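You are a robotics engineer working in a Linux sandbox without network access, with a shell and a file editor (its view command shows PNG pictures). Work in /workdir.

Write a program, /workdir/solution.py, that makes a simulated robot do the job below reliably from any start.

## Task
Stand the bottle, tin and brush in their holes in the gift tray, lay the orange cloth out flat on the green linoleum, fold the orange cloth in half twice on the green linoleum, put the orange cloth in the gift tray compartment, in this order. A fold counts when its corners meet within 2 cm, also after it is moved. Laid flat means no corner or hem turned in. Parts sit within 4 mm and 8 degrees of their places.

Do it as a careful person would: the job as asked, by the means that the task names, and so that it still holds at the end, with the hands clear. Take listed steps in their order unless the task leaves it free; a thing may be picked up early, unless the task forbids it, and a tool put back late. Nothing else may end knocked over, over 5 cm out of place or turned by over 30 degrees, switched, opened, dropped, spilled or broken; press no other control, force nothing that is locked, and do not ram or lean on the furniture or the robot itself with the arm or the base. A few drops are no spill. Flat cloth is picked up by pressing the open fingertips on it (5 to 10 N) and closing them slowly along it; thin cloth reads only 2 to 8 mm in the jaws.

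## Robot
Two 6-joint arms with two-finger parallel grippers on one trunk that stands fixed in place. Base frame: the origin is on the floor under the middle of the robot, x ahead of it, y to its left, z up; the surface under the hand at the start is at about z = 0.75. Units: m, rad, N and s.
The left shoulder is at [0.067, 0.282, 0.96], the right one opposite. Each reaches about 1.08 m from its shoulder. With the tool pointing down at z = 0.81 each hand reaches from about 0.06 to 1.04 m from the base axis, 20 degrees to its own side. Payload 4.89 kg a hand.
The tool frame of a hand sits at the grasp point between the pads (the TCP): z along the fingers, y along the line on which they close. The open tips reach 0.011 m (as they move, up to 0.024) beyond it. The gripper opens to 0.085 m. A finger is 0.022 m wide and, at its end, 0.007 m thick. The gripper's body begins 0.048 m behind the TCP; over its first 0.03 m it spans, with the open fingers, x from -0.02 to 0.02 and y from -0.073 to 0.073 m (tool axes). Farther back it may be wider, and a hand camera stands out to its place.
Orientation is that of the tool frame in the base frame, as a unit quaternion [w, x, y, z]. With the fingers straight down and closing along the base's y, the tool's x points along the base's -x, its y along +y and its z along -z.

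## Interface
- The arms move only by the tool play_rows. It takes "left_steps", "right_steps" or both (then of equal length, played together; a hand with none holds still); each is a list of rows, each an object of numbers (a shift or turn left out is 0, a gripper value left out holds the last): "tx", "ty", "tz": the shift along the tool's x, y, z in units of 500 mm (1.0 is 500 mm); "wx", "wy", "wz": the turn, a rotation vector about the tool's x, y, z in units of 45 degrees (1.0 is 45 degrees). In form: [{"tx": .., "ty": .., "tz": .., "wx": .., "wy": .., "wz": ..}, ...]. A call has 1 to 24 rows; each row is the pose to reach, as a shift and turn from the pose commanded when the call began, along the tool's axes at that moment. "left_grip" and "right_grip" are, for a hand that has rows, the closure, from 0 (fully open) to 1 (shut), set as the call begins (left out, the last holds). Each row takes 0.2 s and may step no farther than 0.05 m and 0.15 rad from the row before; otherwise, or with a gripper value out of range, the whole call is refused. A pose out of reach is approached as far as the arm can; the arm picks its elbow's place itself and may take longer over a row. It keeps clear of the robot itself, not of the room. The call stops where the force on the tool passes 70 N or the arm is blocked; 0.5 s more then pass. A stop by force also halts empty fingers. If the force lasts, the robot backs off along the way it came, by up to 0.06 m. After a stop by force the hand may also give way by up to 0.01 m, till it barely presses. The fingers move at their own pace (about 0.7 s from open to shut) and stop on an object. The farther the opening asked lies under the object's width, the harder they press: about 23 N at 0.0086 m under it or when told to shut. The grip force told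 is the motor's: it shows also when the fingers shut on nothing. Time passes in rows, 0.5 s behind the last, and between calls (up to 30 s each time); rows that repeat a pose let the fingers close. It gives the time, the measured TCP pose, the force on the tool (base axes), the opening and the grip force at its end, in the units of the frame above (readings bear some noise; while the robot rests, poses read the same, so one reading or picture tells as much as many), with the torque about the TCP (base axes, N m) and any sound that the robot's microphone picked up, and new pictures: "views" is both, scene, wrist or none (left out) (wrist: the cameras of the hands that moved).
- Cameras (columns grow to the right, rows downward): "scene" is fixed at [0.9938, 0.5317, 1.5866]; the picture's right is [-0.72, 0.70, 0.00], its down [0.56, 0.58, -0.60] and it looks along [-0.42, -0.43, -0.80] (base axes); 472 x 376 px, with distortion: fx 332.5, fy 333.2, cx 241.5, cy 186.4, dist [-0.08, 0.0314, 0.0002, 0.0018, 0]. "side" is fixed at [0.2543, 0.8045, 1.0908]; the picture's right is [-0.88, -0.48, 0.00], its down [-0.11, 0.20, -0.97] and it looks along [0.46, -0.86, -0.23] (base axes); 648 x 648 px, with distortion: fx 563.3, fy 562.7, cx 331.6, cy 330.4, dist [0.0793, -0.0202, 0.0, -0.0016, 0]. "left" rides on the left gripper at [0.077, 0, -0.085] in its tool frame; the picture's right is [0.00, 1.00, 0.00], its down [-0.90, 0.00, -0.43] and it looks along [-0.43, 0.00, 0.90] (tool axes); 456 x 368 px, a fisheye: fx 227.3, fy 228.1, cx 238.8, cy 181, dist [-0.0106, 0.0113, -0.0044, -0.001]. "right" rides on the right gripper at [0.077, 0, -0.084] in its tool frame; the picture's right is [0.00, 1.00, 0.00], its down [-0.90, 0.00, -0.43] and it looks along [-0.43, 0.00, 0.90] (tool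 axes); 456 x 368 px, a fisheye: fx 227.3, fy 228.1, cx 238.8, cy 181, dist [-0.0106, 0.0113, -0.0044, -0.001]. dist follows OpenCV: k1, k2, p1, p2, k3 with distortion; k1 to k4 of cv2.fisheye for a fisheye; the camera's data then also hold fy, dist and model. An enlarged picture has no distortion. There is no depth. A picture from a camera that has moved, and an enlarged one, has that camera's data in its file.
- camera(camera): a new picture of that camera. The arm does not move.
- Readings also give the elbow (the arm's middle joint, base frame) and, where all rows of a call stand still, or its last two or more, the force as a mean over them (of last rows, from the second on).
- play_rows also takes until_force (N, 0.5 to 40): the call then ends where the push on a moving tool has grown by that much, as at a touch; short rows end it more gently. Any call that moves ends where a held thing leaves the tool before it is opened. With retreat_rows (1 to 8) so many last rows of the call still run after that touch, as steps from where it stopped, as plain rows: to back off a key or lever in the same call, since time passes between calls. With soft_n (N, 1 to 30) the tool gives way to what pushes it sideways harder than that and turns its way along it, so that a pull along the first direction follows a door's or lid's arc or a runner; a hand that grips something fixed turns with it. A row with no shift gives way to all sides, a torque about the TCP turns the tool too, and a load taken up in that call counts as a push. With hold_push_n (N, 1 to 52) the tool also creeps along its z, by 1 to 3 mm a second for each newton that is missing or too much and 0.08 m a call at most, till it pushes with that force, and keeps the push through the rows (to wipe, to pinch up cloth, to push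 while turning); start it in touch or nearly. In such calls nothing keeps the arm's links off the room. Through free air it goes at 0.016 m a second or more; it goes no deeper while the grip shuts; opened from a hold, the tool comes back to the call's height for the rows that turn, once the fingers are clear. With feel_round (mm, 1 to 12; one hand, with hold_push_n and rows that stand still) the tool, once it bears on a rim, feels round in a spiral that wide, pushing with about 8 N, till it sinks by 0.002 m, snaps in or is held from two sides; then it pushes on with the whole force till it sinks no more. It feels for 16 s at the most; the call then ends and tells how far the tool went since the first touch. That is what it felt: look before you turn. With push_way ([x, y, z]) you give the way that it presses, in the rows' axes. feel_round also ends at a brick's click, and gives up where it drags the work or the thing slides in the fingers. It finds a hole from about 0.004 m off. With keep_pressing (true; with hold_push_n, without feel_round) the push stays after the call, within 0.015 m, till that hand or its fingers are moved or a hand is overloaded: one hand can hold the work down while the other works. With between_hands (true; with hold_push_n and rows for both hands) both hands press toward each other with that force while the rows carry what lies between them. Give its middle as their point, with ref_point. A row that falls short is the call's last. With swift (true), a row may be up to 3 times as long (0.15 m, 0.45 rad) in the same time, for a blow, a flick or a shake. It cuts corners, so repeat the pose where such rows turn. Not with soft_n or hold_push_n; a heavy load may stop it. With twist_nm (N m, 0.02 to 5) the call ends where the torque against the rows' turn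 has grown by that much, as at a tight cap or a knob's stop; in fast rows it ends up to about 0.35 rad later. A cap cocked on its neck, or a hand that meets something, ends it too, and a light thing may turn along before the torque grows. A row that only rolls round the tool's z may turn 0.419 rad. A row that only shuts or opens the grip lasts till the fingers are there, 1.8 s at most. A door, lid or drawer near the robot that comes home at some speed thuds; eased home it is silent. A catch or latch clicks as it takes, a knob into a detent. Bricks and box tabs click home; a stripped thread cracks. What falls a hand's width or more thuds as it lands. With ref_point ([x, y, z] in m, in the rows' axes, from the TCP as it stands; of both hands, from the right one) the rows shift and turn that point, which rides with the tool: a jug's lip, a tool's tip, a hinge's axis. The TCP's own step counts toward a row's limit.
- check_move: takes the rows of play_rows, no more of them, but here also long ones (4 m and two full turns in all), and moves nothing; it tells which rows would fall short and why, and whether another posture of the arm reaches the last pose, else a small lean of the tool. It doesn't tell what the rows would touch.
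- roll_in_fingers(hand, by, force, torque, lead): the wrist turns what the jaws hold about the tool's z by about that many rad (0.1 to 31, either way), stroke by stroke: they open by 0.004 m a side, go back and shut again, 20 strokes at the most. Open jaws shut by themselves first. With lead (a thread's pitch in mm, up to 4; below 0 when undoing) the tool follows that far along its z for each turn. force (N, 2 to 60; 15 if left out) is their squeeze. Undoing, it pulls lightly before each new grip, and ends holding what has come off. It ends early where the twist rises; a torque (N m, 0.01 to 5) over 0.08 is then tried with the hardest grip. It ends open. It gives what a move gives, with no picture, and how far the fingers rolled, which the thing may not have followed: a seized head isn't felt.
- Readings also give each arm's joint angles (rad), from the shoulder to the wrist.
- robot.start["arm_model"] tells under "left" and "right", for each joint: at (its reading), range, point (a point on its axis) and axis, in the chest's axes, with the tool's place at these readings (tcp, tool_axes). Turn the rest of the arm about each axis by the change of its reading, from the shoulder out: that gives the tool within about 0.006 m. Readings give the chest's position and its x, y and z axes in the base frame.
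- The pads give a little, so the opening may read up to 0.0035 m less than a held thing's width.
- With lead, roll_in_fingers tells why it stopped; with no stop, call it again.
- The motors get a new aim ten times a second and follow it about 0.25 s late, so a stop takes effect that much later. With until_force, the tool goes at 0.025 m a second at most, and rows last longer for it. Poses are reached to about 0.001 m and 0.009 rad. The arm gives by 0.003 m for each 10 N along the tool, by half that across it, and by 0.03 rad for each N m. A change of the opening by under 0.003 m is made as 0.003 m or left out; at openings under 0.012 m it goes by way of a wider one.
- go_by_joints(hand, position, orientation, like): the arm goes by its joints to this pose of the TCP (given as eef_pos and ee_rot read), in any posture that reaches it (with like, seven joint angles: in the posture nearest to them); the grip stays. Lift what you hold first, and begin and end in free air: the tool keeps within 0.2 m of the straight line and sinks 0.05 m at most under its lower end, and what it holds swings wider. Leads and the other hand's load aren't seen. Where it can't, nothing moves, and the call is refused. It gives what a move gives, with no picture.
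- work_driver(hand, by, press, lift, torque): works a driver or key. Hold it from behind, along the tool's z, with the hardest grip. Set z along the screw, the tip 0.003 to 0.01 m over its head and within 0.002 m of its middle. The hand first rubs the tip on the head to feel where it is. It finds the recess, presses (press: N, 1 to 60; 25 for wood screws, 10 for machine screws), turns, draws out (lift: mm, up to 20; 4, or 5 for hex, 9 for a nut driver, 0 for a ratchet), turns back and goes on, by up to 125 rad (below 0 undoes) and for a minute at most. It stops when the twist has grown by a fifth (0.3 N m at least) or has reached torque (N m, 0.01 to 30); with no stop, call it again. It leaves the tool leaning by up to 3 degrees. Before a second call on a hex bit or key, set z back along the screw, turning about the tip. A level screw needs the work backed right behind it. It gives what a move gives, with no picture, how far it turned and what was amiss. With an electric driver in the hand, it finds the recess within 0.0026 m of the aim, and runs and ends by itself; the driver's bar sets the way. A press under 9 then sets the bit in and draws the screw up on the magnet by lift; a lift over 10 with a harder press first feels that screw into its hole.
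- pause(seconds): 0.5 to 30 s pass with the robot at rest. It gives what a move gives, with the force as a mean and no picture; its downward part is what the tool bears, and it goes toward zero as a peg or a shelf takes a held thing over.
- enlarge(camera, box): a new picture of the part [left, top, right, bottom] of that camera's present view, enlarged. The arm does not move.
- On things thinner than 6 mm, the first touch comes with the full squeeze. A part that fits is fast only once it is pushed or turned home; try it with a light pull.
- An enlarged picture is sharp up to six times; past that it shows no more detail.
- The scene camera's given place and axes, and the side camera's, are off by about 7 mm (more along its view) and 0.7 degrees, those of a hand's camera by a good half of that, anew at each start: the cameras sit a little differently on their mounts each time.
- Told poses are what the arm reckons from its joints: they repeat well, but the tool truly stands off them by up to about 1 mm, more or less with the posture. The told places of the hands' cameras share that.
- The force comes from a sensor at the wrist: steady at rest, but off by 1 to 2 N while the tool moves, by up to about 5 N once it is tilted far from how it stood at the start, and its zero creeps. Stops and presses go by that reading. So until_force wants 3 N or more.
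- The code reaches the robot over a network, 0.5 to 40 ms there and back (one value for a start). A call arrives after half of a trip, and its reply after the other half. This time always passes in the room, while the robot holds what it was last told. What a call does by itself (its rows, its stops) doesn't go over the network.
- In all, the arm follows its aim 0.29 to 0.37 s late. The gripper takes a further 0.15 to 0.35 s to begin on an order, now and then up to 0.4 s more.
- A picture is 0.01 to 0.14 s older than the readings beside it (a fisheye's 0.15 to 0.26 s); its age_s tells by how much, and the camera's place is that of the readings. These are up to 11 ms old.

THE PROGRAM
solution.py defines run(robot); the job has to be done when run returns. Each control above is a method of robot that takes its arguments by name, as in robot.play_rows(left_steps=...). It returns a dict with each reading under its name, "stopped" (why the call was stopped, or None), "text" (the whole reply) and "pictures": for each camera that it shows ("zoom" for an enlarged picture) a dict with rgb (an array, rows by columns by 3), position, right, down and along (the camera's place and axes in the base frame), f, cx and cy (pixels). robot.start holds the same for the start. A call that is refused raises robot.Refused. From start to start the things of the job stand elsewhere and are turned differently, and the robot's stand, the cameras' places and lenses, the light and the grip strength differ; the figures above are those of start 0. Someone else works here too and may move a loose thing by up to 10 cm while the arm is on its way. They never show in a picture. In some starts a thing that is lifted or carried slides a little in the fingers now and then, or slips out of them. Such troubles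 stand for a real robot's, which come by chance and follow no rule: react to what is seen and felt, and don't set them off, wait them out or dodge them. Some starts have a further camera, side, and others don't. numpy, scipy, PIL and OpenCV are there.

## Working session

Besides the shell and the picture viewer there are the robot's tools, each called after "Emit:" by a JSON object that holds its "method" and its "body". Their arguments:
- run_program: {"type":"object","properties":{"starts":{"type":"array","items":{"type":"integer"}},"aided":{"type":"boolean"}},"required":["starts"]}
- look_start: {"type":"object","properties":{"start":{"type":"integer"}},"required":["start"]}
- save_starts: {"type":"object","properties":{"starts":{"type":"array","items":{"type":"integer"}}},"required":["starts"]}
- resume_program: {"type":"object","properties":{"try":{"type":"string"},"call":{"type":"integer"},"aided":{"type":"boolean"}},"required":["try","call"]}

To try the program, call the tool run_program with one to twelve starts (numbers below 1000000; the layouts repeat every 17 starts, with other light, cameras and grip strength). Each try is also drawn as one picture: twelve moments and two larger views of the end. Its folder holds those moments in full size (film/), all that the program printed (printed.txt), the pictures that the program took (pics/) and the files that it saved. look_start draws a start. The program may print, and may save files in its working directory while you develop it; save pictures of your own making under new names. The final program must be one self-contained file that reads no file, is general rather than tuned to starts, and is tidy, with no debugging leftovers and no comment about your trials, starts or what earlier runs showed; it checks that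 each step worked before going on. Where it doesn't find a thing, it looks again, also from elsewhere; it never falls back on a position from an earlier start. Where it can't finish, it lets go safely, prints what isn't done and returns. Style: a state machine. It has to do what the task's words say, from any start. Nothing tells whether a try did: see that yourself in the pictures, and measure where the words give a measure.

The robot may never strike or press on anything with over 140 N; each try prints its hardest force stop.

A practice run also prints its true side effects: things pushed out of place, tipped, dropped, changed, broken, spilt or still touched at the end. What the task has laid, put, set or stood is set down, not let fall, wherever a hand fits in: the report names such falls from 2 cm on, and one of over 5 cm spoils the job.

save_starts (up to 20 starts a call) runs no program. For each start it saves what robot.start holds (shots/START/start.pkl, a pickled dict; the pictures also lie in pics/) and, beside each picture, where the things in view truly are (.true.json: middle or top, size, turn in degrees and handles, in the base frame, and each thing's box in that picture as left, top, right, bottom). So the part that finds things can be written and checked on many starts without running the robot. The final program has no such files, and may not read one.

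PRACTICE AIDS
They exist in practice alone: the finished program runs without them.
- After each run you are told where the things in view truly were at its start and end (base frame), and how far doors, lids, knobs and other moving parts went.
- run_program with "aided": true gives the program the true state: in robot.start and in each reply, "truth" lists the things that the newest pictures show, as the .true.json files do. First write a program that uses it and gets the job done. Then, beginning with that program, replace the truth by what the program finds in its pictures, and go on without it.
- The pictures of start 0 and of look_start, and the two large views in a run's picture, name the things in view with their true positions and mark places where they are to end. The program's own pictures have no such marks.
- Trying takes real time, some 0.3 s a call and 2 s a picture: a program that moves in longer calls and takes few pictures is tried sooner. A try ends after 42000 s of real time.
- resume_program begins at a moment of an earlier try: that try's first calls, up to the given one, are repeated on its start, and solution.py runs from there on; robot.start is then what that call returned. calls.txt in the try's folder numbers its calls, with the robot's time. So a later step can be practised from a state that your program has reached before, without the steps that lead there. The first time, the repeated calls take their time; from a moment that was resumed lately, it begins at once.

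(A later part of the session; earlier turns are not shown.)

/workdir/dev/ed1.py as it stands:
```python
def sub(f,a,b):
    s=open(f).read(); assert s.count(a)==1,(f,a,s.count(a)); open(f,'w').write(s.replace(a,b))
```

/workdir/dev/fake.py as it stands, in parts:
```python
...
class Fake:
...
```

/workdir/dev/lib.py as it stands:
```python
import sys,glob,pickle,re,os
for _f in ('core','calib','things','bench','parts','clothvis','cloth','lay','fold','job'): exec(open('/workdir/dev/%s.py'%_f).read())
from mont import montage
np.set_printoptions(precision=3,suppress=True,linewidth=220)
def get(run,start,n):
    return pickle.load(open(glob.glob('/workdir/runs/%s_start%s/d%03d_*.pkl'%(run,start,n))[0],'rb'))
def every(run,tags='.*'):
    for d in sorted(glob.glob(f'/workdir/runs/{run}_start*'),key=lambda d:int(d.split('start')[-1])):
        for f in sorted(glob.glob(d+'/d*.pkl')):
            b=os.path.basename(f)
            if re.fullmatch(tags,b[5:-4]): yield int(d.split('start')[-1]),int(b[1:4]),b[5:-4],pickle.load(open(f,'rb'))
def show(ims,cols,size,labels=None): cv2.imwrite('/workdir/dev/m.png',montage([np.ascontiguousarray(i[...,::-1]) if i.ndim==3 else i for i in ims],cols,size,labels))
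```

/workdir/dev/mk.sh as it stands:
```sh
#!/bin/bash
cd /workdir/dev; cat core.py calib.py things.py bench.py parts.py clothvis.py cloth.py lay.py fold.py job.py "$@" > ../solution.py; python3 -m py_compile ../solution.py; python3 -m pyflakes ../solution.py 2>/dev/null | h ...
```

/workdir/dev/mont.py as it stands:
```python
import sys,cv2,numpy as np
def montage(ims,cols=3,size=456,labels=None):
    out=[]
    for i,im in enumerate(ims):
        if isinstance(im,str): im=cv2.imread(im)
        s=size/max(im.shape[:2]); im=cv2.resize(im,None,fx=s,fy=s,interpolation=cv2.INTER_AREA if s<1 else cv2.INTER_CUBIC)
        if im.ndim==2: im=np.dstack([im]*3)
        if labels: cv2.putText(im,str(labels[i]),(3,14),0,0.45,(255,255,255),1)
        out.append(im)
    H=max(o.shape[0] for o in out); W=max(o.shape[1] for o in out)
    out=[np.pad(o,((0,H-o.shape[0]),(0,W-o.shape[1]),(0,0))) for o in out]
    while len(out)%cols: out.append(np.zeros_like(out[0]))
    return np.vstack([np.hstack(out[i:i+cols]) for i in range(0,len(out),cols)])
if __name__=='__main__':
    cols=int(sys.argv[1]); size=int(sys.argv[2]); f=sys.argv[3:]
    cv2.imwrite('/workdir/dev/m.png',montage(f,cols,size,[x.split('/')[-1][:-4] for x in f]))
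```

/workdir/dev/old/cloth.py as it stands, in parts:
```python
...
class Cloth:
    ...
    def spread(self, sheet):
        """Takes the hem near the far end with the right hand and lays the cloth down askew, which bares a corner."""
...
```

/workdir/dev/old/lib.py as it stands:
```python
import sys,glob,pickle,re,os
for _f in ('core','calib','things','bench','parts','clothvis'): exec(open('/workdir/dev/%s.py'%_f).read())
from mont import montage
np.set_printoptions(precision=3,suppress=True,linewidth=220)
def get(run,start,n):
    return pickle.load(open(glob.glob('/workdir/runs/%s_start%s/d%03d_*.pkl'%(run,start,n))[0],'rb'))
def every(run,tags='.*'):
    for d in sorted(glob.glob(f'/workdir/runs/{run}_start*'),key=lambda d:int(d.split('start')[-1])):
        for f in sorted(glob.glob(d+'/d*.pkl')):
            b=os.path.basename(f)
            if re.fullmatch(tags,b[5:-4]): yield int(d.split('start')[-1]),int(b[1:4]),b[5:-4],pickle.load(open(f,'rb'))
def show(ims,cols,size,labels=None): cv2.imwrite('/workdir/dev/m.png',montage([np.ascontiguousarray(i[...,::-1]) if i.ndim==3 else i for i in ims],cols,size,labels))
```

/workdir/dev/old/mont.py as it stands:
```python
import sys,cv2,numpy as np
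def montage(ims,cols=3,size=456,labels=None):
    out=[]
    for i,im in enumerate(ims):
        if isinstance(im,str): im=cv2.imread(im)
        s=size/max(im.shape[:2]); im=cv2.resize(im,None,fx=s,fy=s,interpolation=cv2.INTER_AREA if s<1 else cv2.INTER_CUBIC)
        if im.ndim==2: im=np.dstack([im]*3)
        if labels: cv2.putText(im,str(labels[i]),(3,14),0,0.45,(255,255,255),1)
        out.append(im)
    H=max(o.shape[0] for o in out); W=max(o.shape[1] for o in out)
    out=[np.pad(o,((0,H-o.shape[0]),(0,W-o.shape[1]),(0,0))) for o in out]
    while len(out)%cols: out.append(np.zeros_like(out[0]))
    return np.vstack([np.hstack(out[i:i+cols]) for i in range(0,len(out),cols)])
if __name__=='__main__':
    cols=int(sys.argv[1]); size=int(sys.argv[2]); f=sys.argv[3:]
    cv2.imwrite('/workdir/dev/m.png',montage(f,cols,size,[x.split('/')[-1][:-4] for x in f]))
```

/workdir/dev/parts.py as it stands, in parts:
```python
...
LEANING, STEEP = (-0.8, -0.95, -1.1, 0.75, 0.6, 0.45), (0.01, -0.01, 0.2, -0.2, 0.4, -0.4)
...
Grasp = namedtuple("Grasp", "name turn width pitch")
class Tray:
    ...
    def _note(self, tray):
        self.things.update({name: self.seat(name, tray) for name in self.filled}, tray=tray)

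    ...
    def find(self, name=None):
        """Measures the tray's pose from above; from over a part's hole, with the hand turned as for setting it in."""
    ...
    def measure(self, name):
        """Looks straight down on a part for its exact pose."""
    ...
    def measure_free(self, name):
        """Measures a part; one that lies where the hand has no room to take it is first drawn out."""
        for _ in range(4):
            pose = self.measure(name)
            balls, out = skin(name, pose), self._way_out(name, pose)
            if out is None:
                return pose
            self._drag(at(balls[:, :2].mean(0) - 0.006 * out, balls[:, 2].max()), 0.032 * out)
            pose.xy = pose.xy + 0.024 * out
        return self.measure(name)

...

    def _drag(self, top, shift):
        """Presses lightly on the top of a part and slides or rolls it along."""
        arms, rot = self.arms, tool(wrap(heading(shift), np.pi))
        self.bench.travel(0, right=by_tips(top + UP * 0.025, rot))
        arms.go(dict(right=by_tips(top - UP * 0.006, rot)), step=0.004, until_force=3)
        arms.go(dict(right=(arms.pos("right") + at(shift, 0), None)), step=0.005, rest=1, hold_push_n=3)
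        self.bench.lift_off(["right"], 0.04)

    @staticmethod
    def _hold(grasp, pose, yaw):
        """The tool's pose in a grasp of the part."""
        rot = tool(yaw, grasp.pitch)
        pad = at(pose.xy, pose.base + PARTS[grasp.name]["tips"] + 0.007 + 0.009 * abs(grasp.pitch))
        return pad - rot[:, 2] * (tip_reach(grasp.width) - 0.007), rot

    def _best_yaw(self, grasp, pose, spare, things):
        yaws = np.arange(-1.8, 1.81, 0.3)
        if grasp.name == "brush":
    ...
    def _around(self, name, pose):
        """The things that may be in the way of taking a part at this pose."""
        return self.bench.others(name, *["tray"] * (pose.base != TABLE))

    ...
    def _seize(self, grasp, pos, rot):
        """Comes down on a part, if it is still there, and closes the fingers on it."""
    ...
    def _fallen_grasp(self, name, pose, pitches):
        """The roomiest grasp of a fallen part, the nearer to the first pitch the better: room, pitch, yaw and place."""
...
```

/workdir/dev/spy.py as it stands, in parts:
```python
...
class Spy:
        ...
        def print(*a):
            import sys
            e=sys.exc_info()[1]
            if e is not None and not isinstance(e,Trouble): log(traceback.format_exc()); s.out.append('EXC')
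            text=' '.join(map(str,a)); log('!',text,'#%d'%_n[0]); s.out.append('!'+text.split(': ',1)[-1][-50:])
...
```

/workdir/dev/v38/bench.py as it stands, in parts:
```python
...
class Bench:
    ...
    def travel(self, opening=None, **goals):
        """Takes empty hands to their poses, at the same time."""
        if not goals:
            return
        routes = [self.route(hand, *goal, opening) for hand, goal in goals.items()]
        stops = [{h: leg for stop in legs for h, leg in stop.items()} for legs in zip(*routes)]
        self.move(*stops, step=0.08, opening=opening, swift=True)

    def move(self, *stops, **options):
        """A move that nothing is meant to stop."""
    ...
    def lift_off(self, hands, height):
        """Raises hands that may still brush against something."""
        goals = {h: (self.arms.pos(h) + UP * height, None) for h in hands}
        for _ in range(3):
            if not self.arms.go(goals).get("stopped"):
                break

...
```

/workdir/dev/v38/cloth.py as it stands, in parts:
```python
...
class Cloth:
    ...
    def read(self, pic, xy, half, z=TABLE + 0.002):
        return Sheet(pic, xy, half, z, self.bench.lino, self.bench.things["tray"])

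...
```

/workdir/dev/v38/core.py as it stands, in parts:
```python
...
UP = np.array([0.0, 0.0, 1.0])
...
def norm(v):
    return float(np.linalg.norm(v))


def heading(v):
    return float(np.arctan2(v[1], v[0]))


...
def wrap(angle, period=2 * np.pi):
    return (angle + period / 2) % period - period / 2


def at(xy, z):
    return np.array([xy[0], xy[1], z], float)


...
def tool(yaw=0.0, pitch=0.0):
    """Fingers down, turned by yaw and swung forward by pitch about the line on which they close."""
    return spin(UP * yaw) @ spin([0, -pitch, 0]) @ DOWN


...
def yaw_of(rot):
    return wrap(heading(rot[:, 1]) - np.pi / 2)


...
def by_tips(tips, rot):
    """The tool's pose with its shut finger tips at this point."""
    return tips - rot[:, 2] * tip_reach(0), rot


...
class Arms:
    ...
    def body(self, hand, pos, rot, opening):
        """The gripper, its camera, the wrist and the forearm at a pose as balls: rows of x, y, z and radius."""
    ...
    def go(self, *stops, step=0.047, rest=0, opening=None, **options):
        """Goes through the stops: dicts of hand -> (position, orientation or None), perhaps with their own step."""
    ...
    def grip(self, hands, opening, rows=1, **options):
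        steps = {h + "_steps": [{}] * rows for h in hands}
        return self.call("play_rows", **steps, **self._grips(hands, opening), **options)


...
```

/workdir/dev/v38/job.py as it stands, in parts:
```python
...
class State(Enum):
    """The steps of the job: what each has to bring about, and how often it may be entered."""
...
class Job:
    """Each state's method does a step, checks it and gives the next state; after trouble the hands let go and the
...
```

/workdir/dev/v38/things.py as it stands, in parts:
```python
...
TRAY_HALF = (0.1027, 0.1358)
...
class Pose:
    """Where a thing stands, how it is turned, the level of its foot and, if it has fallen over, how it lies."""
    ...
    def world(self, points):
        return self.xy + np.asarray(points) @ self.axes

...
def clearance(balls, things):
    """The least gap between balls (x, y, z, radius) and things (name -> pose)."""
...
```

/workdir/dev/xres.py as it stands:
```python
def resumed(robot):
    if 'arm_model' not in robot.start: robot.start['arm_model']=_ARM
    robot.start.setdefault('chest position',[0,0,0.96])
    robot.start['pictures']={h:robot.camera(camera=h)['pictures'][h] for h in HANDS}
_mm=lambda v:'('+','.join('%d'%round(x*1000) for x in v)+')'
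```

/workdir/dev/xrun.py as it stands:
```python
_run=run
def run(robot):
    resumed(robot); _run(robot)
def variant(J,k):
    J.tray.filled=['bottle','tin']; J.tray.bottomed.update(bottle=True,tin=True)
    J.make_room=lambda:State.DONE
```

Emit:
{"method": "resume_program", "body": {"try": "038_start124", "call": 101, "aided": true}}

```text
start 124: the program ran to its end; ended at 305 s after 122 calls; force stops 0; side effects: none; picture: runs/043_start124/film.png
truly, at the start (base frame, m): oak gift tray middle [0.792, -0.07, 0.765], turned 11.0 degrees; oil bottle middle [0.594, -0.118, 0.794], turned 136.0 degrees; beeswax tin middle [0.584, -0.269, 0.765], turned 3.0 degrees; wax brush middle [0.712, -0.302, 0.77], turned -20.0 degrees; orange cloth middle [0.79, 0.388, 0.766], its own corners [[0.717, 0.331, 0.751], [0.774, 0.371, 0.751], [0.842, 0.497, 0.751], [0.842, 0.312, 0.751]], 28% lying open; green linoleum top [0.74, 0.12, 0.75], turned -90.0 degrees; gift tray compartment top [0.786, -0.038, 0.755], turned 11.0 degrees; walnut finial middle [0.72, -0.48, 0.993], turned -90.0 degrees; chair spindle middle [0.72, -0.51, 0.904], turned -90.0 degrees; crest rail middle [0.72, -0.54, 0.968], turned -90.0 degrees; chair spindle middle [0.72, -0.54, 0.904], turned -90.0 degrees
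truly, at the end (base frame, m): oak gift tray middle [0.792, -0.07, 0.765], turned 11.0 degrees; oil bottle middle [0.743, -0.182, 0.802], turned 137.0 degrees; beeswax tin middle [0.804, -0.171, 0.783], turned 2.0 degrees; wax brush middle [0.876, -0.157, 0.782], turned -169.0 degrees; orange cloth middle [0.79, 0.388, 0.766], its own corners [[0.717, 0.331, 0.751], [0.774, 0.371, 0.751], [0.842, 0.497, 0.751], [0.842, 0.312, 0.751]], 28% lying open; green linoleum top [0.74, 0.12, 0.75], turned -90.0 degrees; gift tray compartment top [0.786, -0.038, 0.755], turned 11.0 degrees; walnut finial middle [0.719, -0.486, 0.993], turned -88.0 degrees; chair spindle middle [0.719, -0.516, 0.904], turned -91.0 degrees; crest rail middle [0.718, -0.546, 0.968], turned -91.0 degrees; chair spindle middle [0.718, -0.546, 0.904], turned -91.0 degrees; doll chair middle [0.669, -0.546, 0.871], turned -91.0 degrees
! tool; the commanded pose is now the measured one. lo0.28 top46 z(1,1,1,1) pair(143,143) all(208,208)
```

```bash
cd /workdir/dev; export PYTHONPATH=$PYTHONPATH:/workdir/dev:/workdir; awk '/^> stand_parts/{p=1} p' ../runs/043_start124/log.txt | grep -E '^(>|!|=)|until_force' | cut -c1-130 | head -50; python3 - <<'E'
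from lib import *
last=None
for st,n,tag,d in every('043'):
    T={t['name']:t for t in d['truth']}; c=T.get('doll chair'); b=T['wax brush']
    k=(tuple(c['centre']) if c else None,tuple(b['centre']),b['yaw'])
    if k!=last: p,r,w=d['state']['right']; print(n,tag,k,p,r[:,2],round(np.degrees(yaw_of(r))))
    last=k
E
```

```text
> stand_parts #16 c20 t151
> measure brush #17 c22 t153
> set_upright #18 c24 t156
> measure brush #18 c24 t156
> turn_over brush #19 c26 t159
    c29 165.0 2 {'until_force': 6} r [ 0.728 -0.37   0.768] F[-0.4  0.4  0.7] w84.8  
    c33 173.5 10 {'until_force': 4} r [ 0.728 -0.358  0.76 ] F[-0.1  1.1  1.4] w60.5 stopped in row 8 (right hand): the force on t
> stand_parts #20 c35 t176
> measure brush #21 c37 t178
> set_upright #22 c39 t180
> measure brush #22 c39 t180
> turn_over brush #23 c41 t182
    c44 187.6 2 {'until_force': 6} r [ 0.727 -0.358  0.768] F[-1.4 -1.   0.4] w84.8  
    c48 197.1 10 {'until_force': 4} r [ 0.719 -0.364  0.777] F[0.8 0.3 0. ] w59.9 stopped in row 8 (right hand): the force on the 
> stand_parts #24 c50 t199
> measure brush #25 c52 t202
> take brush #26 c54 t205
    c57 210.9 2 {'until_force': 6} r [ 0.719 -0.364  0.777] F[0.  1.  0.1] w52.0  
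> set_in #27 c58 t212
! Trouble with standing the parts in their holes: a move was stopped: stopped in row 6 (right hand): the held thing left the tool;
> let_go #27 c59 t215
> stand_parts #27 c61 t217
> measure brush #28 c63 t219
> _drag (803,-310,778) (-32,0) #30 c67 t223
    c69 228.5 8 {'until_force': 3} r [ 0.806 -0.308  0.78 ] F[0.5 0.4 0.6] w0.0  
> measure brush #30 c71 t232
> set_upright #33 c76 t236
> measure brush #33 c76 t236
> turn_over brush #34 c78 t238
    c81 242.7 2 {'until_force': 6} r [ 0.727 -0.332  0.767] F[-0.2  0.9  0.9] w85.1  
    c85 250.0 10 {'until_force': 4} r [ 0.694 -0.301  0.759] F[0.7 0.1 0.6] w60.5 stopped in row 8 (right hand): the force on the 
> stand_parts #35 c87 t252
> measure brush #36 c89 t254
> set_upright #37 c91 t257
> measure brush #37 c91 t257
> turn_over brush #38 c93 t260
    c96 266.1 2 {'until_force': 6} r [ 0.694 -0.3    0.768] F[0.8 1.7 0.3] w85.1  
    c100 276.0 10 {'until_force': 4} r [ 0.656 -0.326  0.778] F[-2.6 -2.8  0.3] w59.9 stopped in row 8 (right hand): the force on 
> stand_parts #39 c102 t278
> measure brush #40 c104 t281
> take brush #41 c106 t283
    c109 288.2 2 {'until_force': 6} r [ 0.656 -0.324  0.777] F[-0.1  0.7  0. ] w52.0  
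> set_in #42 c110 t290
    c113 296.7 11 {'until_force': 4} r [ 0.877 -0.157  0.786] F[-0.3  0.9  1.1] w28.1 stopped in row 11 (right hand): the force on
> stands brush #43 c115 t299
> measure brush #44 c117 t301
= True {'foot_top_z': [0.762, 0.802], 'tilt': 0}
> stand_parts #45 c119 t302
1 survey_wides ((0.67, -0.54, 0.871), (0.718, -0.365, 0.764), -118.0) [ 0.929 -0.211  0.899] [ 0.003  0.001 -1.   ] -46
21 standparts_wider ((0.67, -0.54, 0.871), (0.718, -0.364, 0.764), -60.0) [ 0.93  -0.213  0.897] [ 0.002 -0.001 -1.   ] -46
25 standparts_wider ((0.67, -0.54, 0.871), (0.719, -0.363, 0.77), -90.0) [ 0.929 -0.211  0.897] [-0.001  0.003 -1.   ] -46
28 standparts_wider ((0.67, -0.54, 0.871), (0.797, -0.312, 0.764), -144.0) [ 0.929 -0.212  0.897] [-0.002  0.005 -1.   ] -46
31 measure_closer ((0.669, -0.546, 0.871), (0.719, -0.325, 0.764), -144.0) [ 0.858 -0.32   0.885] [-0.002 -0.002 -1.   ] 0
36 standparts_wider ((0.669, -0.546, 0.871), (0.688, -0.291, 0.764), -150.0) [ 0.93  -0.211  0.895] [-0.009 -0.005 -1.   ] -46
40 standparts_wider ((0.669, -0.546, 0.871), (0.656, -0.324, 0.77), 176.0) [ 0.929 -0.212  0.897] [-0.001 -0.002 -1.   ] -46
43 setin_wider ((0.669, -0.546, 0.871), (0.876, -0.157, 0.814), -168.0) [ 0.877 -0.157  0.842] [-0.003  0.006 -1.   ] 11
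44 stands_wider ((0.669, -0.546, 0.871), (0.876, -0.157, 0.782), -169.0) [ 0.93  -0.212  0.897] [ 0.003 -0.003 -1.   ] -46
```

```bash
cd /workdir/dev; export PYTHONPATH=$PYTHONPATH:/workdir/dev:/workdir; awk '/^> stand_parts #27/{p=1} /^> set_upright #33/{p=0} p' ../runs/043_start124/log.txt | cut -c1-170; python3 - <<'E'
from lib import *
from fake import Fake
J=Job(Fake(5)); B=J.bench; A=B.arms; B.lino=np.array([.74,.12]); B.edge=.531
B.things.update(chair=Pose((.67,-.54),-np.pi/2),scrap=Pose((.91,-.36),np.pi/2)); J.tray.filled=['bottle','tin']; J.tray._note(Pose((.792,-.07),np.radians(11)))
for x in(.803,.79,.771):
    p,r=by_tips(np.array([x,-.31,.778]),tool(0)); print(x,{n:round(clearance(A.body('right',p,r,0),{n:q}),3) for n,q in B.things.items()},A.body('right',p,r,0)[-7:-3,:3].round(3).tolist())
for n in(28,29,30,31,32):
    d=get('043',124,n); T={t['name']:t for t in d['truth']}; print(n,T['wax brush']['centre'],T.get('doll chair',{}).get('centre'),T.get('scrap tray',{}).get('centre'),d['state']['right'][0])
E
```

```text
> stand_parts #27 c61 t217
    c62 219.3 4 {'left_grip': 0.0, 'right_grip': 0.0, 'swift': True} l [0.539 0.538 1.039] F[0.  0.8 0.2] w85.1 r [ 0.929 -0.212  0.886] F[-0.1  0.3  0.3] w85.1  
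   fit tray #28 0.98 (1,-1) 0deg
> measure brush #28 c63 t219
    c64 221.2 4 {'left_grip': 0.0, 'right_grip': 0.0, 'swift': True} l [0.539 0.538 1.038] F[-0.3  0.3  0.1] w85.1 r [ 0.862 -0.303  0.875] F[1.1 0.7 0.1] w85.1  
   loc brush #29 0.48 (4,-5) 4deg
   loc lying brush #29 0.87 [ 0.805 -0.319]
   loc upturned brush #29 0.43 [ 0.792 -0.303]
    c66 223.4 2 {'left_grip': 0.0, 'right_grip': 0.0, 'swift': True} l [0.539 0.538 1.04 ] F[0.2 0.2 0. ] w85.1 r [ 0.881 -0.32   0.874] F[0.  0.9 0.2] w85.1  
   loc brush #30 0.55 (9,-10) 4deg
   loc lying brush #30 0.90 [ 0.805 -0.319]
   loc upturned brush #30 0.37 [ 0.793 -0.304]
> _drag (803,-310,778) (-32,0) #30 c67 t223
    c68 226.2 2 {'right_grip': 1.0, 'swift': True} r [ 0.804 -0.31   0.804] F[0.3 1.  0.6] w0.0  
    c69 228.5 8 {'until_force': 3} r [ 0.806 -0.308  0.78 ] F[0.5 0.4 0.6] w0.0  
    c70 230.8 8 {'hold_push_n': 3} r [ 0.771 -0.31   0.765] F[0.3 0.9 0.1] w0.0  
    c71 231.7 1 {} r [ 0.771 -0.31   0.805] F[-0.2  0.9  0.3] w0.0  
> measure brush #30 c71 t232
    c72 232.8 2 {'left_grip': 0.0, 'right_grip': 0.0, 'swift': True} l [0.539 0.538 1.039] F[ 0.4  0.5 -0.1] w85.1 r [ 0.858 -0.32   0.874] F[-0.2  0.5 -0.2] w85.1  
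   loc brush #31 0.26 (37,1) -26deg
   loc lying brush #31 0.32 [ 0.756 -0.316]
   loc upturned brush #31 -0.00 [ 0.804 -0.344]
   loc brush #32 0.53 (12,-8) -6deg
   loc lying brush #32 0.72 [ 0.729 -0.333]
   loc upturned brush #32 0.11 [ 0.721 -0.313]
    c75 235.5 2 {'left_grip': 0.0, 'right_grip': 0.0, 'swift': True} l [0.539 0.538 1.038] F[-0.1  0.4 -0.1] w85.1 r [ 0.805 -0.333  0.874] F[0.6 0.7 0.5] w85.1  
   loc brush #33 0.57 (9,-10) 4deg
   loc lying brush #33 0.90 [ 0.727 -0.332]
   loc upturned brush #33 0.38 [ 0.714 -0.318]
0.803 {'chair': -0.005, 'scrap': 0.008, 'bottle': 0.063, 'tin': 0.075, 'tray': 0.079} [[0.665, -0.44, 1.066], [0.631, -0.438, 1.087], [0.597, -0.437, 1.109], [0.563, -0.436, 1.13]]
0.79 {'chair': -0.0, 'scrap': 0.021, 'bottle': 0.058, 'tin': 0.075, 'tray': 0.077} [[0.652, -0.44, 1.067], [0.619, -0.438, 1.089], [0.586, -0.437, 1.111], [0.552, -0.436, 1.133]]
0.771 {'chair': 0.012, 'scrap': 0.041, 'bottle': 0.053, 'tin': 0.076, 'tray': 0.073} [[0.634, -0.439, 1.068], [0.601, -0.438, 1.091], [0.569, -0.437, 1.114], [0.536, -0.436, 1.138]]
28 [0.797, -0.312, 0.764] [0.67, -0.54, 0.871] [0.91, -0.37, 0.765] [ 0.93 -0.21  0.9 ]
29 [0.797, -0.312, 0.764] [0.67, -0.54, 0.871] [0.91, -0.37, 0.765] [ 0.86 -0.3   0.89]
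30 [0.797, -0.312, 0.764] [0.67, -0.54, 0.871] [0.91, -0.37, 0.765] [ 0.88 -0.32  0.88]
31 [0.719, -0.325, 0.764] [0.669, -0.546, 0.871] [0.91, -0.37, 0.765] [ 0.86 -0.32  0.89]
32 [0.719, -0.325, 0.764] [0.669, -0.546, 0.871] [0.91, -0.37, 0.765] [ 0.86 -0.32  0.89]
```

```bash
cd /workdir/dev; export PYTHONPATH=$PYTHONPATH:/workdir/dev:/workdir; python3 - <<'E'
s=open('parts.py').read()
a=s.index('    def _drag'); b=s.index('    @staticmethod\n    def _hold')
s=s[:a]+'''    def _drag(self, top, shift, around):
        """Presses lightly on the top of a part and slides or rolls it along."""
        def pose(rot, rise):
            lowest = np.clip(20 * rot[2, 0], -1, 1) * -0.011 * rot[:, 0]
            return by_tips(top + UP * rise - lowest, rot)

        def worth(rot):
            pos = pose(rot, 0)[0]
            room = min(self.bench.room("right", pos + at(went, 0), rot, 0, around) for went in (0 * shift, shift))
            return min(room, 0.012) - 0.01 * abs(rot[2, 0])

        arms, yaws = self.arms, wrap(heading(shift) + np.array([0, np.pi / 2]), np.pi)
        rot = max((tool(yaw, pitch) for yaw in yaws for pitch in (0, 0.2, -0.2, 0.4, -0.4)), key=worth)
        self.bench.travel(0, right=pose(rot, 0.025))
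        arms.go(dict(right=pose(rot, -0.006)), step=0.004, until_force=3)
        pressed = arms.pos("right") - UP * 0.0012
        arms.go(dict(right=(pressed, None)), dict(right=(pressed + at(shift, 0), None)), step=0.005, rest=1)
        self.bench.lift_off(["right"], 0.04)

'''+s[b:]
open('parts.py','w').write(s)
from ed1 import sub
sub('parts.py','''            self._drag(at(balls[:, :2].mean(0) - 0.006 * out, balls[:, 2].max()), 0.032 * out)
''','''            top = at(balls[:, :2].mean(0) - 0.006 * out, balls[:, 2].max())
            self._drag(top, 0.032 * out, self._around(name, pose))
''')
E
sed -n 160,166p ../runs/043_start124/calls.txt; head -3 ../runs/043_start124/calls.txt; grep -n " 21[5-9]\.. s" ../runs/043_start124/calls.txt; ./mk.sh spy.py xres.py xarm.py xrun.py; awk 'length>120' parts.py
```

```text
160 210.9 s play_rows
161 212.4 s play_rows
162 214.7 s play_rows
163 216.0 s play_rows
164 217.1 s play_rows
165 219.3 s play_rows
166 219.6 s camera
1 0.1 s camera
2 0.1 s camera
3 0.2 s camera
163:163 216.0 s play_rows
164:164 217.1 s play_rows
165:165 219.3 s play_rows
166:166 219.6 s camera
```

```bash
cd /workdir/dev; export PYTHONPATH=$PYTHONPATH:/workdir/dev:/workdir; python3 - <<'E'
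from ed1 import sub
sub('parts.py','''            lowest = np.clip(20 * rot[2, 0], -1, 1) * -0.011 * rot[:, 0]
            return by_tips(top + UP * rise - lowest, rot)
''','''            """The pose with the lowest edge of the finger tips this far over the top."""
            return by_tips(top + UP * rise + 0.011 * np.sign(rot[2, 0]) * rot[:, 0], rot)
''')
E
./mk.sh spy.py xres.py xarm.py xrun.py
```

```text
(no output)
```

Emit:
{"method": "resume_program", "body": {"try": "043_start124", "call": 164, "aided": true}}

```text
start 124: the program ran to its end; ended at 277 s after 53 calls; force stops 0; side effects: none; picture: runs/044_start124/film.png
truly, at the start (base frame, m): oak gift tray middle [0.792, -0.07, 0.765], turned 11.0 degrees; oil bottle middle [0.594, -0.118, 0.794], turned 136.0 degrees; beeswax tin middle [0.584, -0.269, 0.765], turned 3.0 degrees; wax brush middle [0.712, -0.302, 0.77], turned -20.0 degrees; orange cloth middle [0.79, 0.388, 0.766], its own corners [[0.717, 0.331, 0.751], [0.774, 0.371, 0.751], [0.842, 0.497, 0.751], [0.842, 0.312, 0.751]], 28% lying open; green linoleum top [0.74, 0.12, 0.75], turned -90.0 degrees; gift tray compartment top [0.786, -0.038, 0.755], turned 11.0 degrees; walnut finial middle [0.72, -0.48, 0.993], turned -90.0 degrees; chair spindle middle [0.72, -0.51, 0.904], turned -90.0 degrees; crest rail middle [0.72, -0.54, 0.968], turned -90.0 degrees; chair spindle middle [0.72, -0.54, 0.904], turned -90.0 degrees
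truly, at the end (base frame, m): oak gift tray middle [0.792, -0.07, 0.765], turned 11.0 degrees; oil bottle middle [0.743, -0.182, 0.802], turned 137.0 degrees; beeswax tin middle [0.804, -0.171, 0.783], turned 2.0 degrees; wax brush middle [0.875, -0.157, 0.782], turned 11.0 degrees; orange cloth middle [0.79, 0.388, 0.766], its own corners [[0.717, 0.331, 0.751], [0.774, 0.371, 0.751], [0.842, 0.497, 0.751], [0.842, 0.312, 0.751]], 28% lying open; green linoleum top [0.74, 0.12, 0.75], turned -90.0 degrees; gift tray compartment top [0.786, -0.038, 0.755], turned 11.0 degrees; walnut finial middle [0.72, -0.48, 0.993], turned -90.0 degrees; chair spindle middle [0.72, -0.51, 0.904], turned -90.0 degrees; crest rail middle [0.72, -0.54, 0.968], turned -90.0 degrees; chair spindle middle [0.72, -0.54, 0.904], turned -90.0 degrees; doll chair middle [0.67, -0.54, 0.871], turned -90.0 degrees
 lo0.28 top46 z(1,1,1,1) pair(143,143) all(208,208)
```

```bash
cd /workdir/dev; export PYTHONPATH=$PYTHONPATH:/workdir/dev:/workdir; awk '/^> stand_parts/{p=1} p' ../runs/044_start124/log.txt | grep -A5 '^> _drag' | cut -c1-130;  grep -E '^> (turn|take|_drag)|^!' ../runs/044_start124/log.txt | tr '\n' ';'; python3 - <<'E'
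from lib import *
last=None
for st,n,tag,d in every('044'):
    T={t['name']:t for t in d['truth']}; c=T.get('doll chair'); b=T.get('wax brush',{})
    k=(tuple(c['centre']) if c else None,b.get('centre'),b.get('yaw'))
    if k!=last: print(n,tag,k)
    last=k
E
cat > xrun.py <<'E'
_run=run
def run(robot):
    resumed(robot); _run(robot)
def variant(J,k):
    J.tray.filled=['bottle']; J.tray.bottomed.update(bottle=True)
    J.make_room=lambda:State.DONE
E
./mk.sh spy.py xres.py xarm.py xrun.py
```

```text
> take_out brush #18 c24 t240;> take brush #18 c24 t240;> take brush #21 c37 t258;1 survey_wides ((0.67, -0.54, 0.871), [0.875, -0.156, 0.782], 11.0)
20 standparts_wider ((0.67, -0.54, 0.871), [0.875, -0.252, 0.77], 11.0)
23 setin_wider ((0.67, -0.54, 0.871), [0.875, -0.156, 0.813], 11.0)
24 stands_wider ((0.67, -0.54, 0.871), [0.875, -0.157, 0.782], 11.0)
```

Emit:
{"method": "resume_program", "body": {"try": "036_start112", "call": 61, "aided": true}}

```text
start 112: the program ran to its end; ended at 188 s after 79 calls; force stops 0; side effects: none; picture: runs/045_start112/film.png
truly, at the start (base frame, m): oak gift tray middle [0.928, -0.272, 0.765], turned 85.0 degrees; oil bottle middle [0.668, -0.3, 0.794], turned 21.0 degrees; beeswax tin middle [0.588, -0.235, 0.765], turned 117.0 degrees; wax brush middle [0.592, -0.416, 0.77], turned -65.0 degrees; orange cloth middle [0.718, 0.369, 0.764], its own corners [[0.65, 0.311, 0.751], [0.703, 0.354, 0.751], [0.764, 0.477, 0.751], [0.757, 0.299, 0.751]], 28% lying open; green linoleum top [0.74, 0.02, 0.75], turned -90.0 degrees; gift tray compartment top [0.895, -0.269, 0.755], turned 85.0 degrees; walnut finial middle [0.72, -0.58, 0.993], turned -90.0 degrees; chair spindle middle [0.72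, -0.61, 0.904], turned -90.0 degrees; crest rail middle [0.72, -0.64, 0.968], turned -90.0 degrees
truly, at the end (base frame, m): oak gift tray middle [0.839, -0.285, 0.765], turned 85.0 degrees; oil bottle middle [0.934, -0.365, 0.802], turned 21.0 degrees; beeswax tin middle [0.939, -0.303, 0.783], turned -19.0 degrees; wax brush middle [0.946, -0.229, 0.782], turned 85.0 degrees; orange cloth middle [0.718, 0.369, 0.764], its own corners [[0.65, 0.311, 0.751], [0.703, 0.354, 0.751], [0.764, 0.477, 0.751], [0.757, 0.299, 0.751]], 28% lying open; green linoleum top [0.74, 0.02, 0.75], turned -90.0 degrees; gift tray compartment top [0.806, -0.283, 0.755], turned 85.0 degrees; walnut finial middle [0.72, -0.58, 0.993], turned -90.0 degrees; chair spindle middle [0.72, -0.61, 0.904], turned -90.0 degrees; crest rail middle [0.72, -0.64, 0.968], turned -90.0 degrees; chair spindle middle [0.72, -0.64, 0.904], turned -90.0 degrees; doll chair middle [0.67, -0.64, 0.871], turned -90.0 degrees
 lo0.28 top47 z(1,1,1,1) pair(137,137) all(201,201)
```

```bash
cd /workdir/dev; export PYTHONPATH=$PYTHONPATH:/workdir/dev:/workdir; grep -A4 '^> _drag' ../runs/045_start112/log.txt | cut -c1-120;  grep -E '^> (turn|take|_drag)|^!' ../runs/045_start112/log.txt | tr '\n' ';'; python3 - <<'E'
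from lib import *
last=None
for st,n,tag,d in every('045'):
    T={t['name']:t for t in d['truth']}; b=T.get('beeswax tin',{})
    k=(b.get('centre'),b.get('tilt'))
    if k!=last: print(n,tag,k)
    last=k
E
cat > xrun.py <<'E'
_run=run
def run(robot):
    resumed(robot); _run(robot)
def variant(J,k):
    T,B,A=J.tray,J.bench,J.bench.arms
    T.filled=['bottle','tin']; T.bottomed.update(bottle=True,tin=True)
    J.make_room=lambda:State.DONE
    sv=J.survey
    def survey():
        r=sv(); T.find(); pose=T.measure('brush'); _,pitch,yaw,pos=T._fallen_grasp('brush',pose,STEEP)
        T._seize(Grasp('brush',0,.06,pitch),pos,tool(yaw,pitch)); B.move(dict(right=(pos+UP*.05,None)),step=.025)
        tr=B.things['tray']; rot=tool(tr.yaw,pitch); p=at(tr.world((-0.02,-TRAY_HALF[1]-0.03-0.016)),pos[2])
        B.move(dict(right=(p+UP*.05,rot)),step=.02); A.go(dict(right=(p-UP*.004,rot)),step=.005,until_force=4)
        A.grip(['right'],.066); T.grasp=None; B.lift_off(['right'],.06); B.things['brush']=Pose(p); return r
    J.survey=survey
E
./mk.sh spy.py xres.py xarm.py xrun.py
```

```text
> _drag (732,-347,805) (24,21) #18 c24 t99
    c25 102.0 4 {'right_grip': 1.0, 'swift': True} r [ 0.732 -0.346  0.83 ] F[1.1 0.8 0.6] w0.0  
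    c26 104.3 8 {'until_force': 3} r [ 0.732 -0.347  0.805] F[0.  0.  1.1] w0.0 stopped in row 8 (right hand): the force
    c27 106.8 9 {} r [ 0.755 -0.325  0.805] F[-1.6  0.6  2.6] w0.0  
    c28 107.6 1 {} r [ 0.755 -0.326  0.843] F[ 0.3  0.3 -0.2] w0.0  
> _drag (732,-347,805) (24,21) #18 c24 t99;> turn_over tin #20 c32 t112;> take tin #23 c45 t137;> take brush #29 c62 t164;1 survey_wides ([0.736, -0.344, 0.78], 90)
19 measure_closer ([0.758, -0.321, 0.78], 90)
22 standparts_wider ([0.631, -0.318, 0.765], 0)
25 setin_wider ([0.939, -0.303, 0.808], 0)
26 stands_wider ([0.939, -0.303, 0.783], 0)
```

Emit:
{"method": "resume_program", "body": {"try": "038_start124", "call": 101, "aided": true}}

```text
start 124: the program ran to its end; ended at 311 s after 124 calls; force stops 0; side effects: none; picture: runs/046_start124/film.png
truly, at the start (base frame, m): oak gift tray middle [0.792, -0.07, 0.765], turned 11.0 degrees; oil bottle middle [0.594, -0.118, 0.794], turned 136.0 degrees; beeswax tin middle [0.584, -0.269, 0.765], turned 3.0 degrees; wax brush middle [0.712, -0.302, 0.77], turned -20.0 degrees; orange cloth middle [0.79, 0.388, 0.766], its own corners [[0.717, 0.331, 0.751], [0.774, 0.371, 0.751], [0.842, 0.497, 0.751], [0.842, 0.312, 0.751]], 28% lying open; green linoleum top [0.74, 0.12, 0.75], turned -90.0 degrees; gift tray compartment top [0.786, -0.038, 0.755], turned 11.0 degrees; walnut finial middle [0.72, -0.48, 0.993], turned -90.0 degrees; chair spindle middle [0.72, -0.51, 0.904], turned -90.0 degrees; crest rail middle [0.72, -0.54, 0.968], turned -90.0 degrees; chair spindle middle [0.72, -0.54, 0.904], turned -90.0 degrees
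truly, at the end (base frame, m): oak gift tray middle [0.792, -0.07, 0.765], turned 11.0 degrees; oil bottle middle [0.743, -0.182, 0.802], turned 137.0 degrees; beeswax tin middle [0.804, -0.171, 0.783], turned 2.0 degrees; wax brush middle [0.876, -0.156, 0.782], turned 11.0 degrees; orange cloth middle [0.79, 0.388, 0.766], its own corners [[0.717, 0.331, 0.751], [0.774, 0.371, 0.751], [0.842, 0.497, 0.751], [0.842, 0.312, 0.751]], 28% lying open; green linoleum top [0.74, 0.12, 0.75], turned -90.0 degrees; gift tray compartment top [0.786, -0.037, 0.755], turned 11.0 degrees; walnut finial middle [0.72, -0.48, 0.993], turned -90.0 degrees; chair spindle middle [0.72, -0.51, 0.904], turned -90.0 degrees; crest rail middle [0.72, -0.54, 0.968], turned -90.0 degrees; chair spindle middle [0.72, -0.54, 0.904], turned -90.0 degrees; doll chair middle [0.67, -0.54, 0.871], turned -90.0 degrees
! tool; the commanded pose is now the measured one. !the brush has been moved. lo0.28 top46 z(1,1,1,1) pair(143,143) all(208,208)
```

```bash
cd /workdir/dev; export PYTHONPATH=$PYTHONPATH:/workdir/dev:/workdir; grep -A3 '^> _drag' ../runs/046_start124/log.txt | cut -c1-110;  grep -E '^> (turn|take|_drag)|^!' ../runs/046_start124/log.txt | cut -c1-90| tr '\n' ';'; echo; python3 - <<'E'
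from lib import *
last=None
for st,n,tag,d in every('046'):
    T={t['name']:t for t in d['truth']}; b=T.get('wax brush',{})
    k=(b.get('centre'),b.get('yaw'),b.get('tilt'))
    if k!=last: print(n,tag,k)
    last=k
E
```

```text
> _drag (801,-249,778) (-23,-23) #21 c37 t181
    c38 184.2 4 {'right_grip': 1.0, 'swift': True} r [ 0.793 -0.257  0.805] F[0.2 0.2 1. ] w0.0  
    c39 186.6 8 {'until_force': 3} r [ 0.793 -0.257  0.78 ] F[-0.4 -0.3  0.6] w0.0 stopped in row 8 (right han
    c40 189.1 9 {} r [ 0.77  -0.279  0.78 ] F[-0.1  1.4  2.8] w0.0  
> _drag (801,-249,778) (-23,-23) #21 c37 t181;> turn_over brush #23 c45 t193;> turn_over brush #27 c60 t216;! Trouble with standing a fallen part up: a move was stopped: stopped in row 2 (right hand;> turn_over brush #29 c69 t229;> turn_over brush #33 c84 t251;! Trouble with standing a fallen part up: the brush has been moved. #34;> turn_over brush #38 c95 t266;> take brush #41 c108 t288;
1 survey_wides ([0.718, -0.365, 0.764], -118.0, 86)
20 standparts_wider ([0.798, -0.254, 0.764], -78.0, 86)
22 measure_closer ([0.775, -0.276, 0.764], -79.0, 86)
25 standparts_wider ([0.679, -0.307, 0.764], -61.0, 86)
29 measure_closer ([0.688, -0.311, 0.764], -30.0, 86)
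31 standparts_wider ([0.688, -0.311, 0.764], -61.0, 86)
34 turnover_wider ([0.612, -0.33, 0.764], -69.0, 86)
40 standparts_wider ([0.612, -0.33, 0.77], -61.0, 0)
43 setin_wider ([0.875, -0.156, 0.815], 11.0, 1)
44 stands_wider ([0.876, -0.156, 0.782], 11.0, 0)
```

```bash
cd /workdir/dev; export PYTHONPATH=$PYTHONPATH:/workdir/dev:/workdir; ./mk.sh; awk 'length>120' ../solution.py; mkdir -p v47; cp core.py calib.py things.py bench.py parts.py clothvis.py cloth.py lay.py fold.py job.py ../solution.py v47/; md5sum ../solution.py; cat > spread.py <<'E'
import sys,re,numpy as np
# spread.py: paste lines "start: [[..]]" on stdin
for l in sys.stdin:
    if ':' not in l: continue
    k,c=l.split(':'); c=np.array(eval(c)); d=c[:,None]-c; print(k,'3D %.1f level %.1f'%(np.linalg.norm(d,axis=2).max()*1e3,np.linalg.norm(d[...,:2],axis=2).max()*1e3),end='; ')
E
```

```text
0088af86c29f501d7a78bb35a03d9e40  ../solution.py
```

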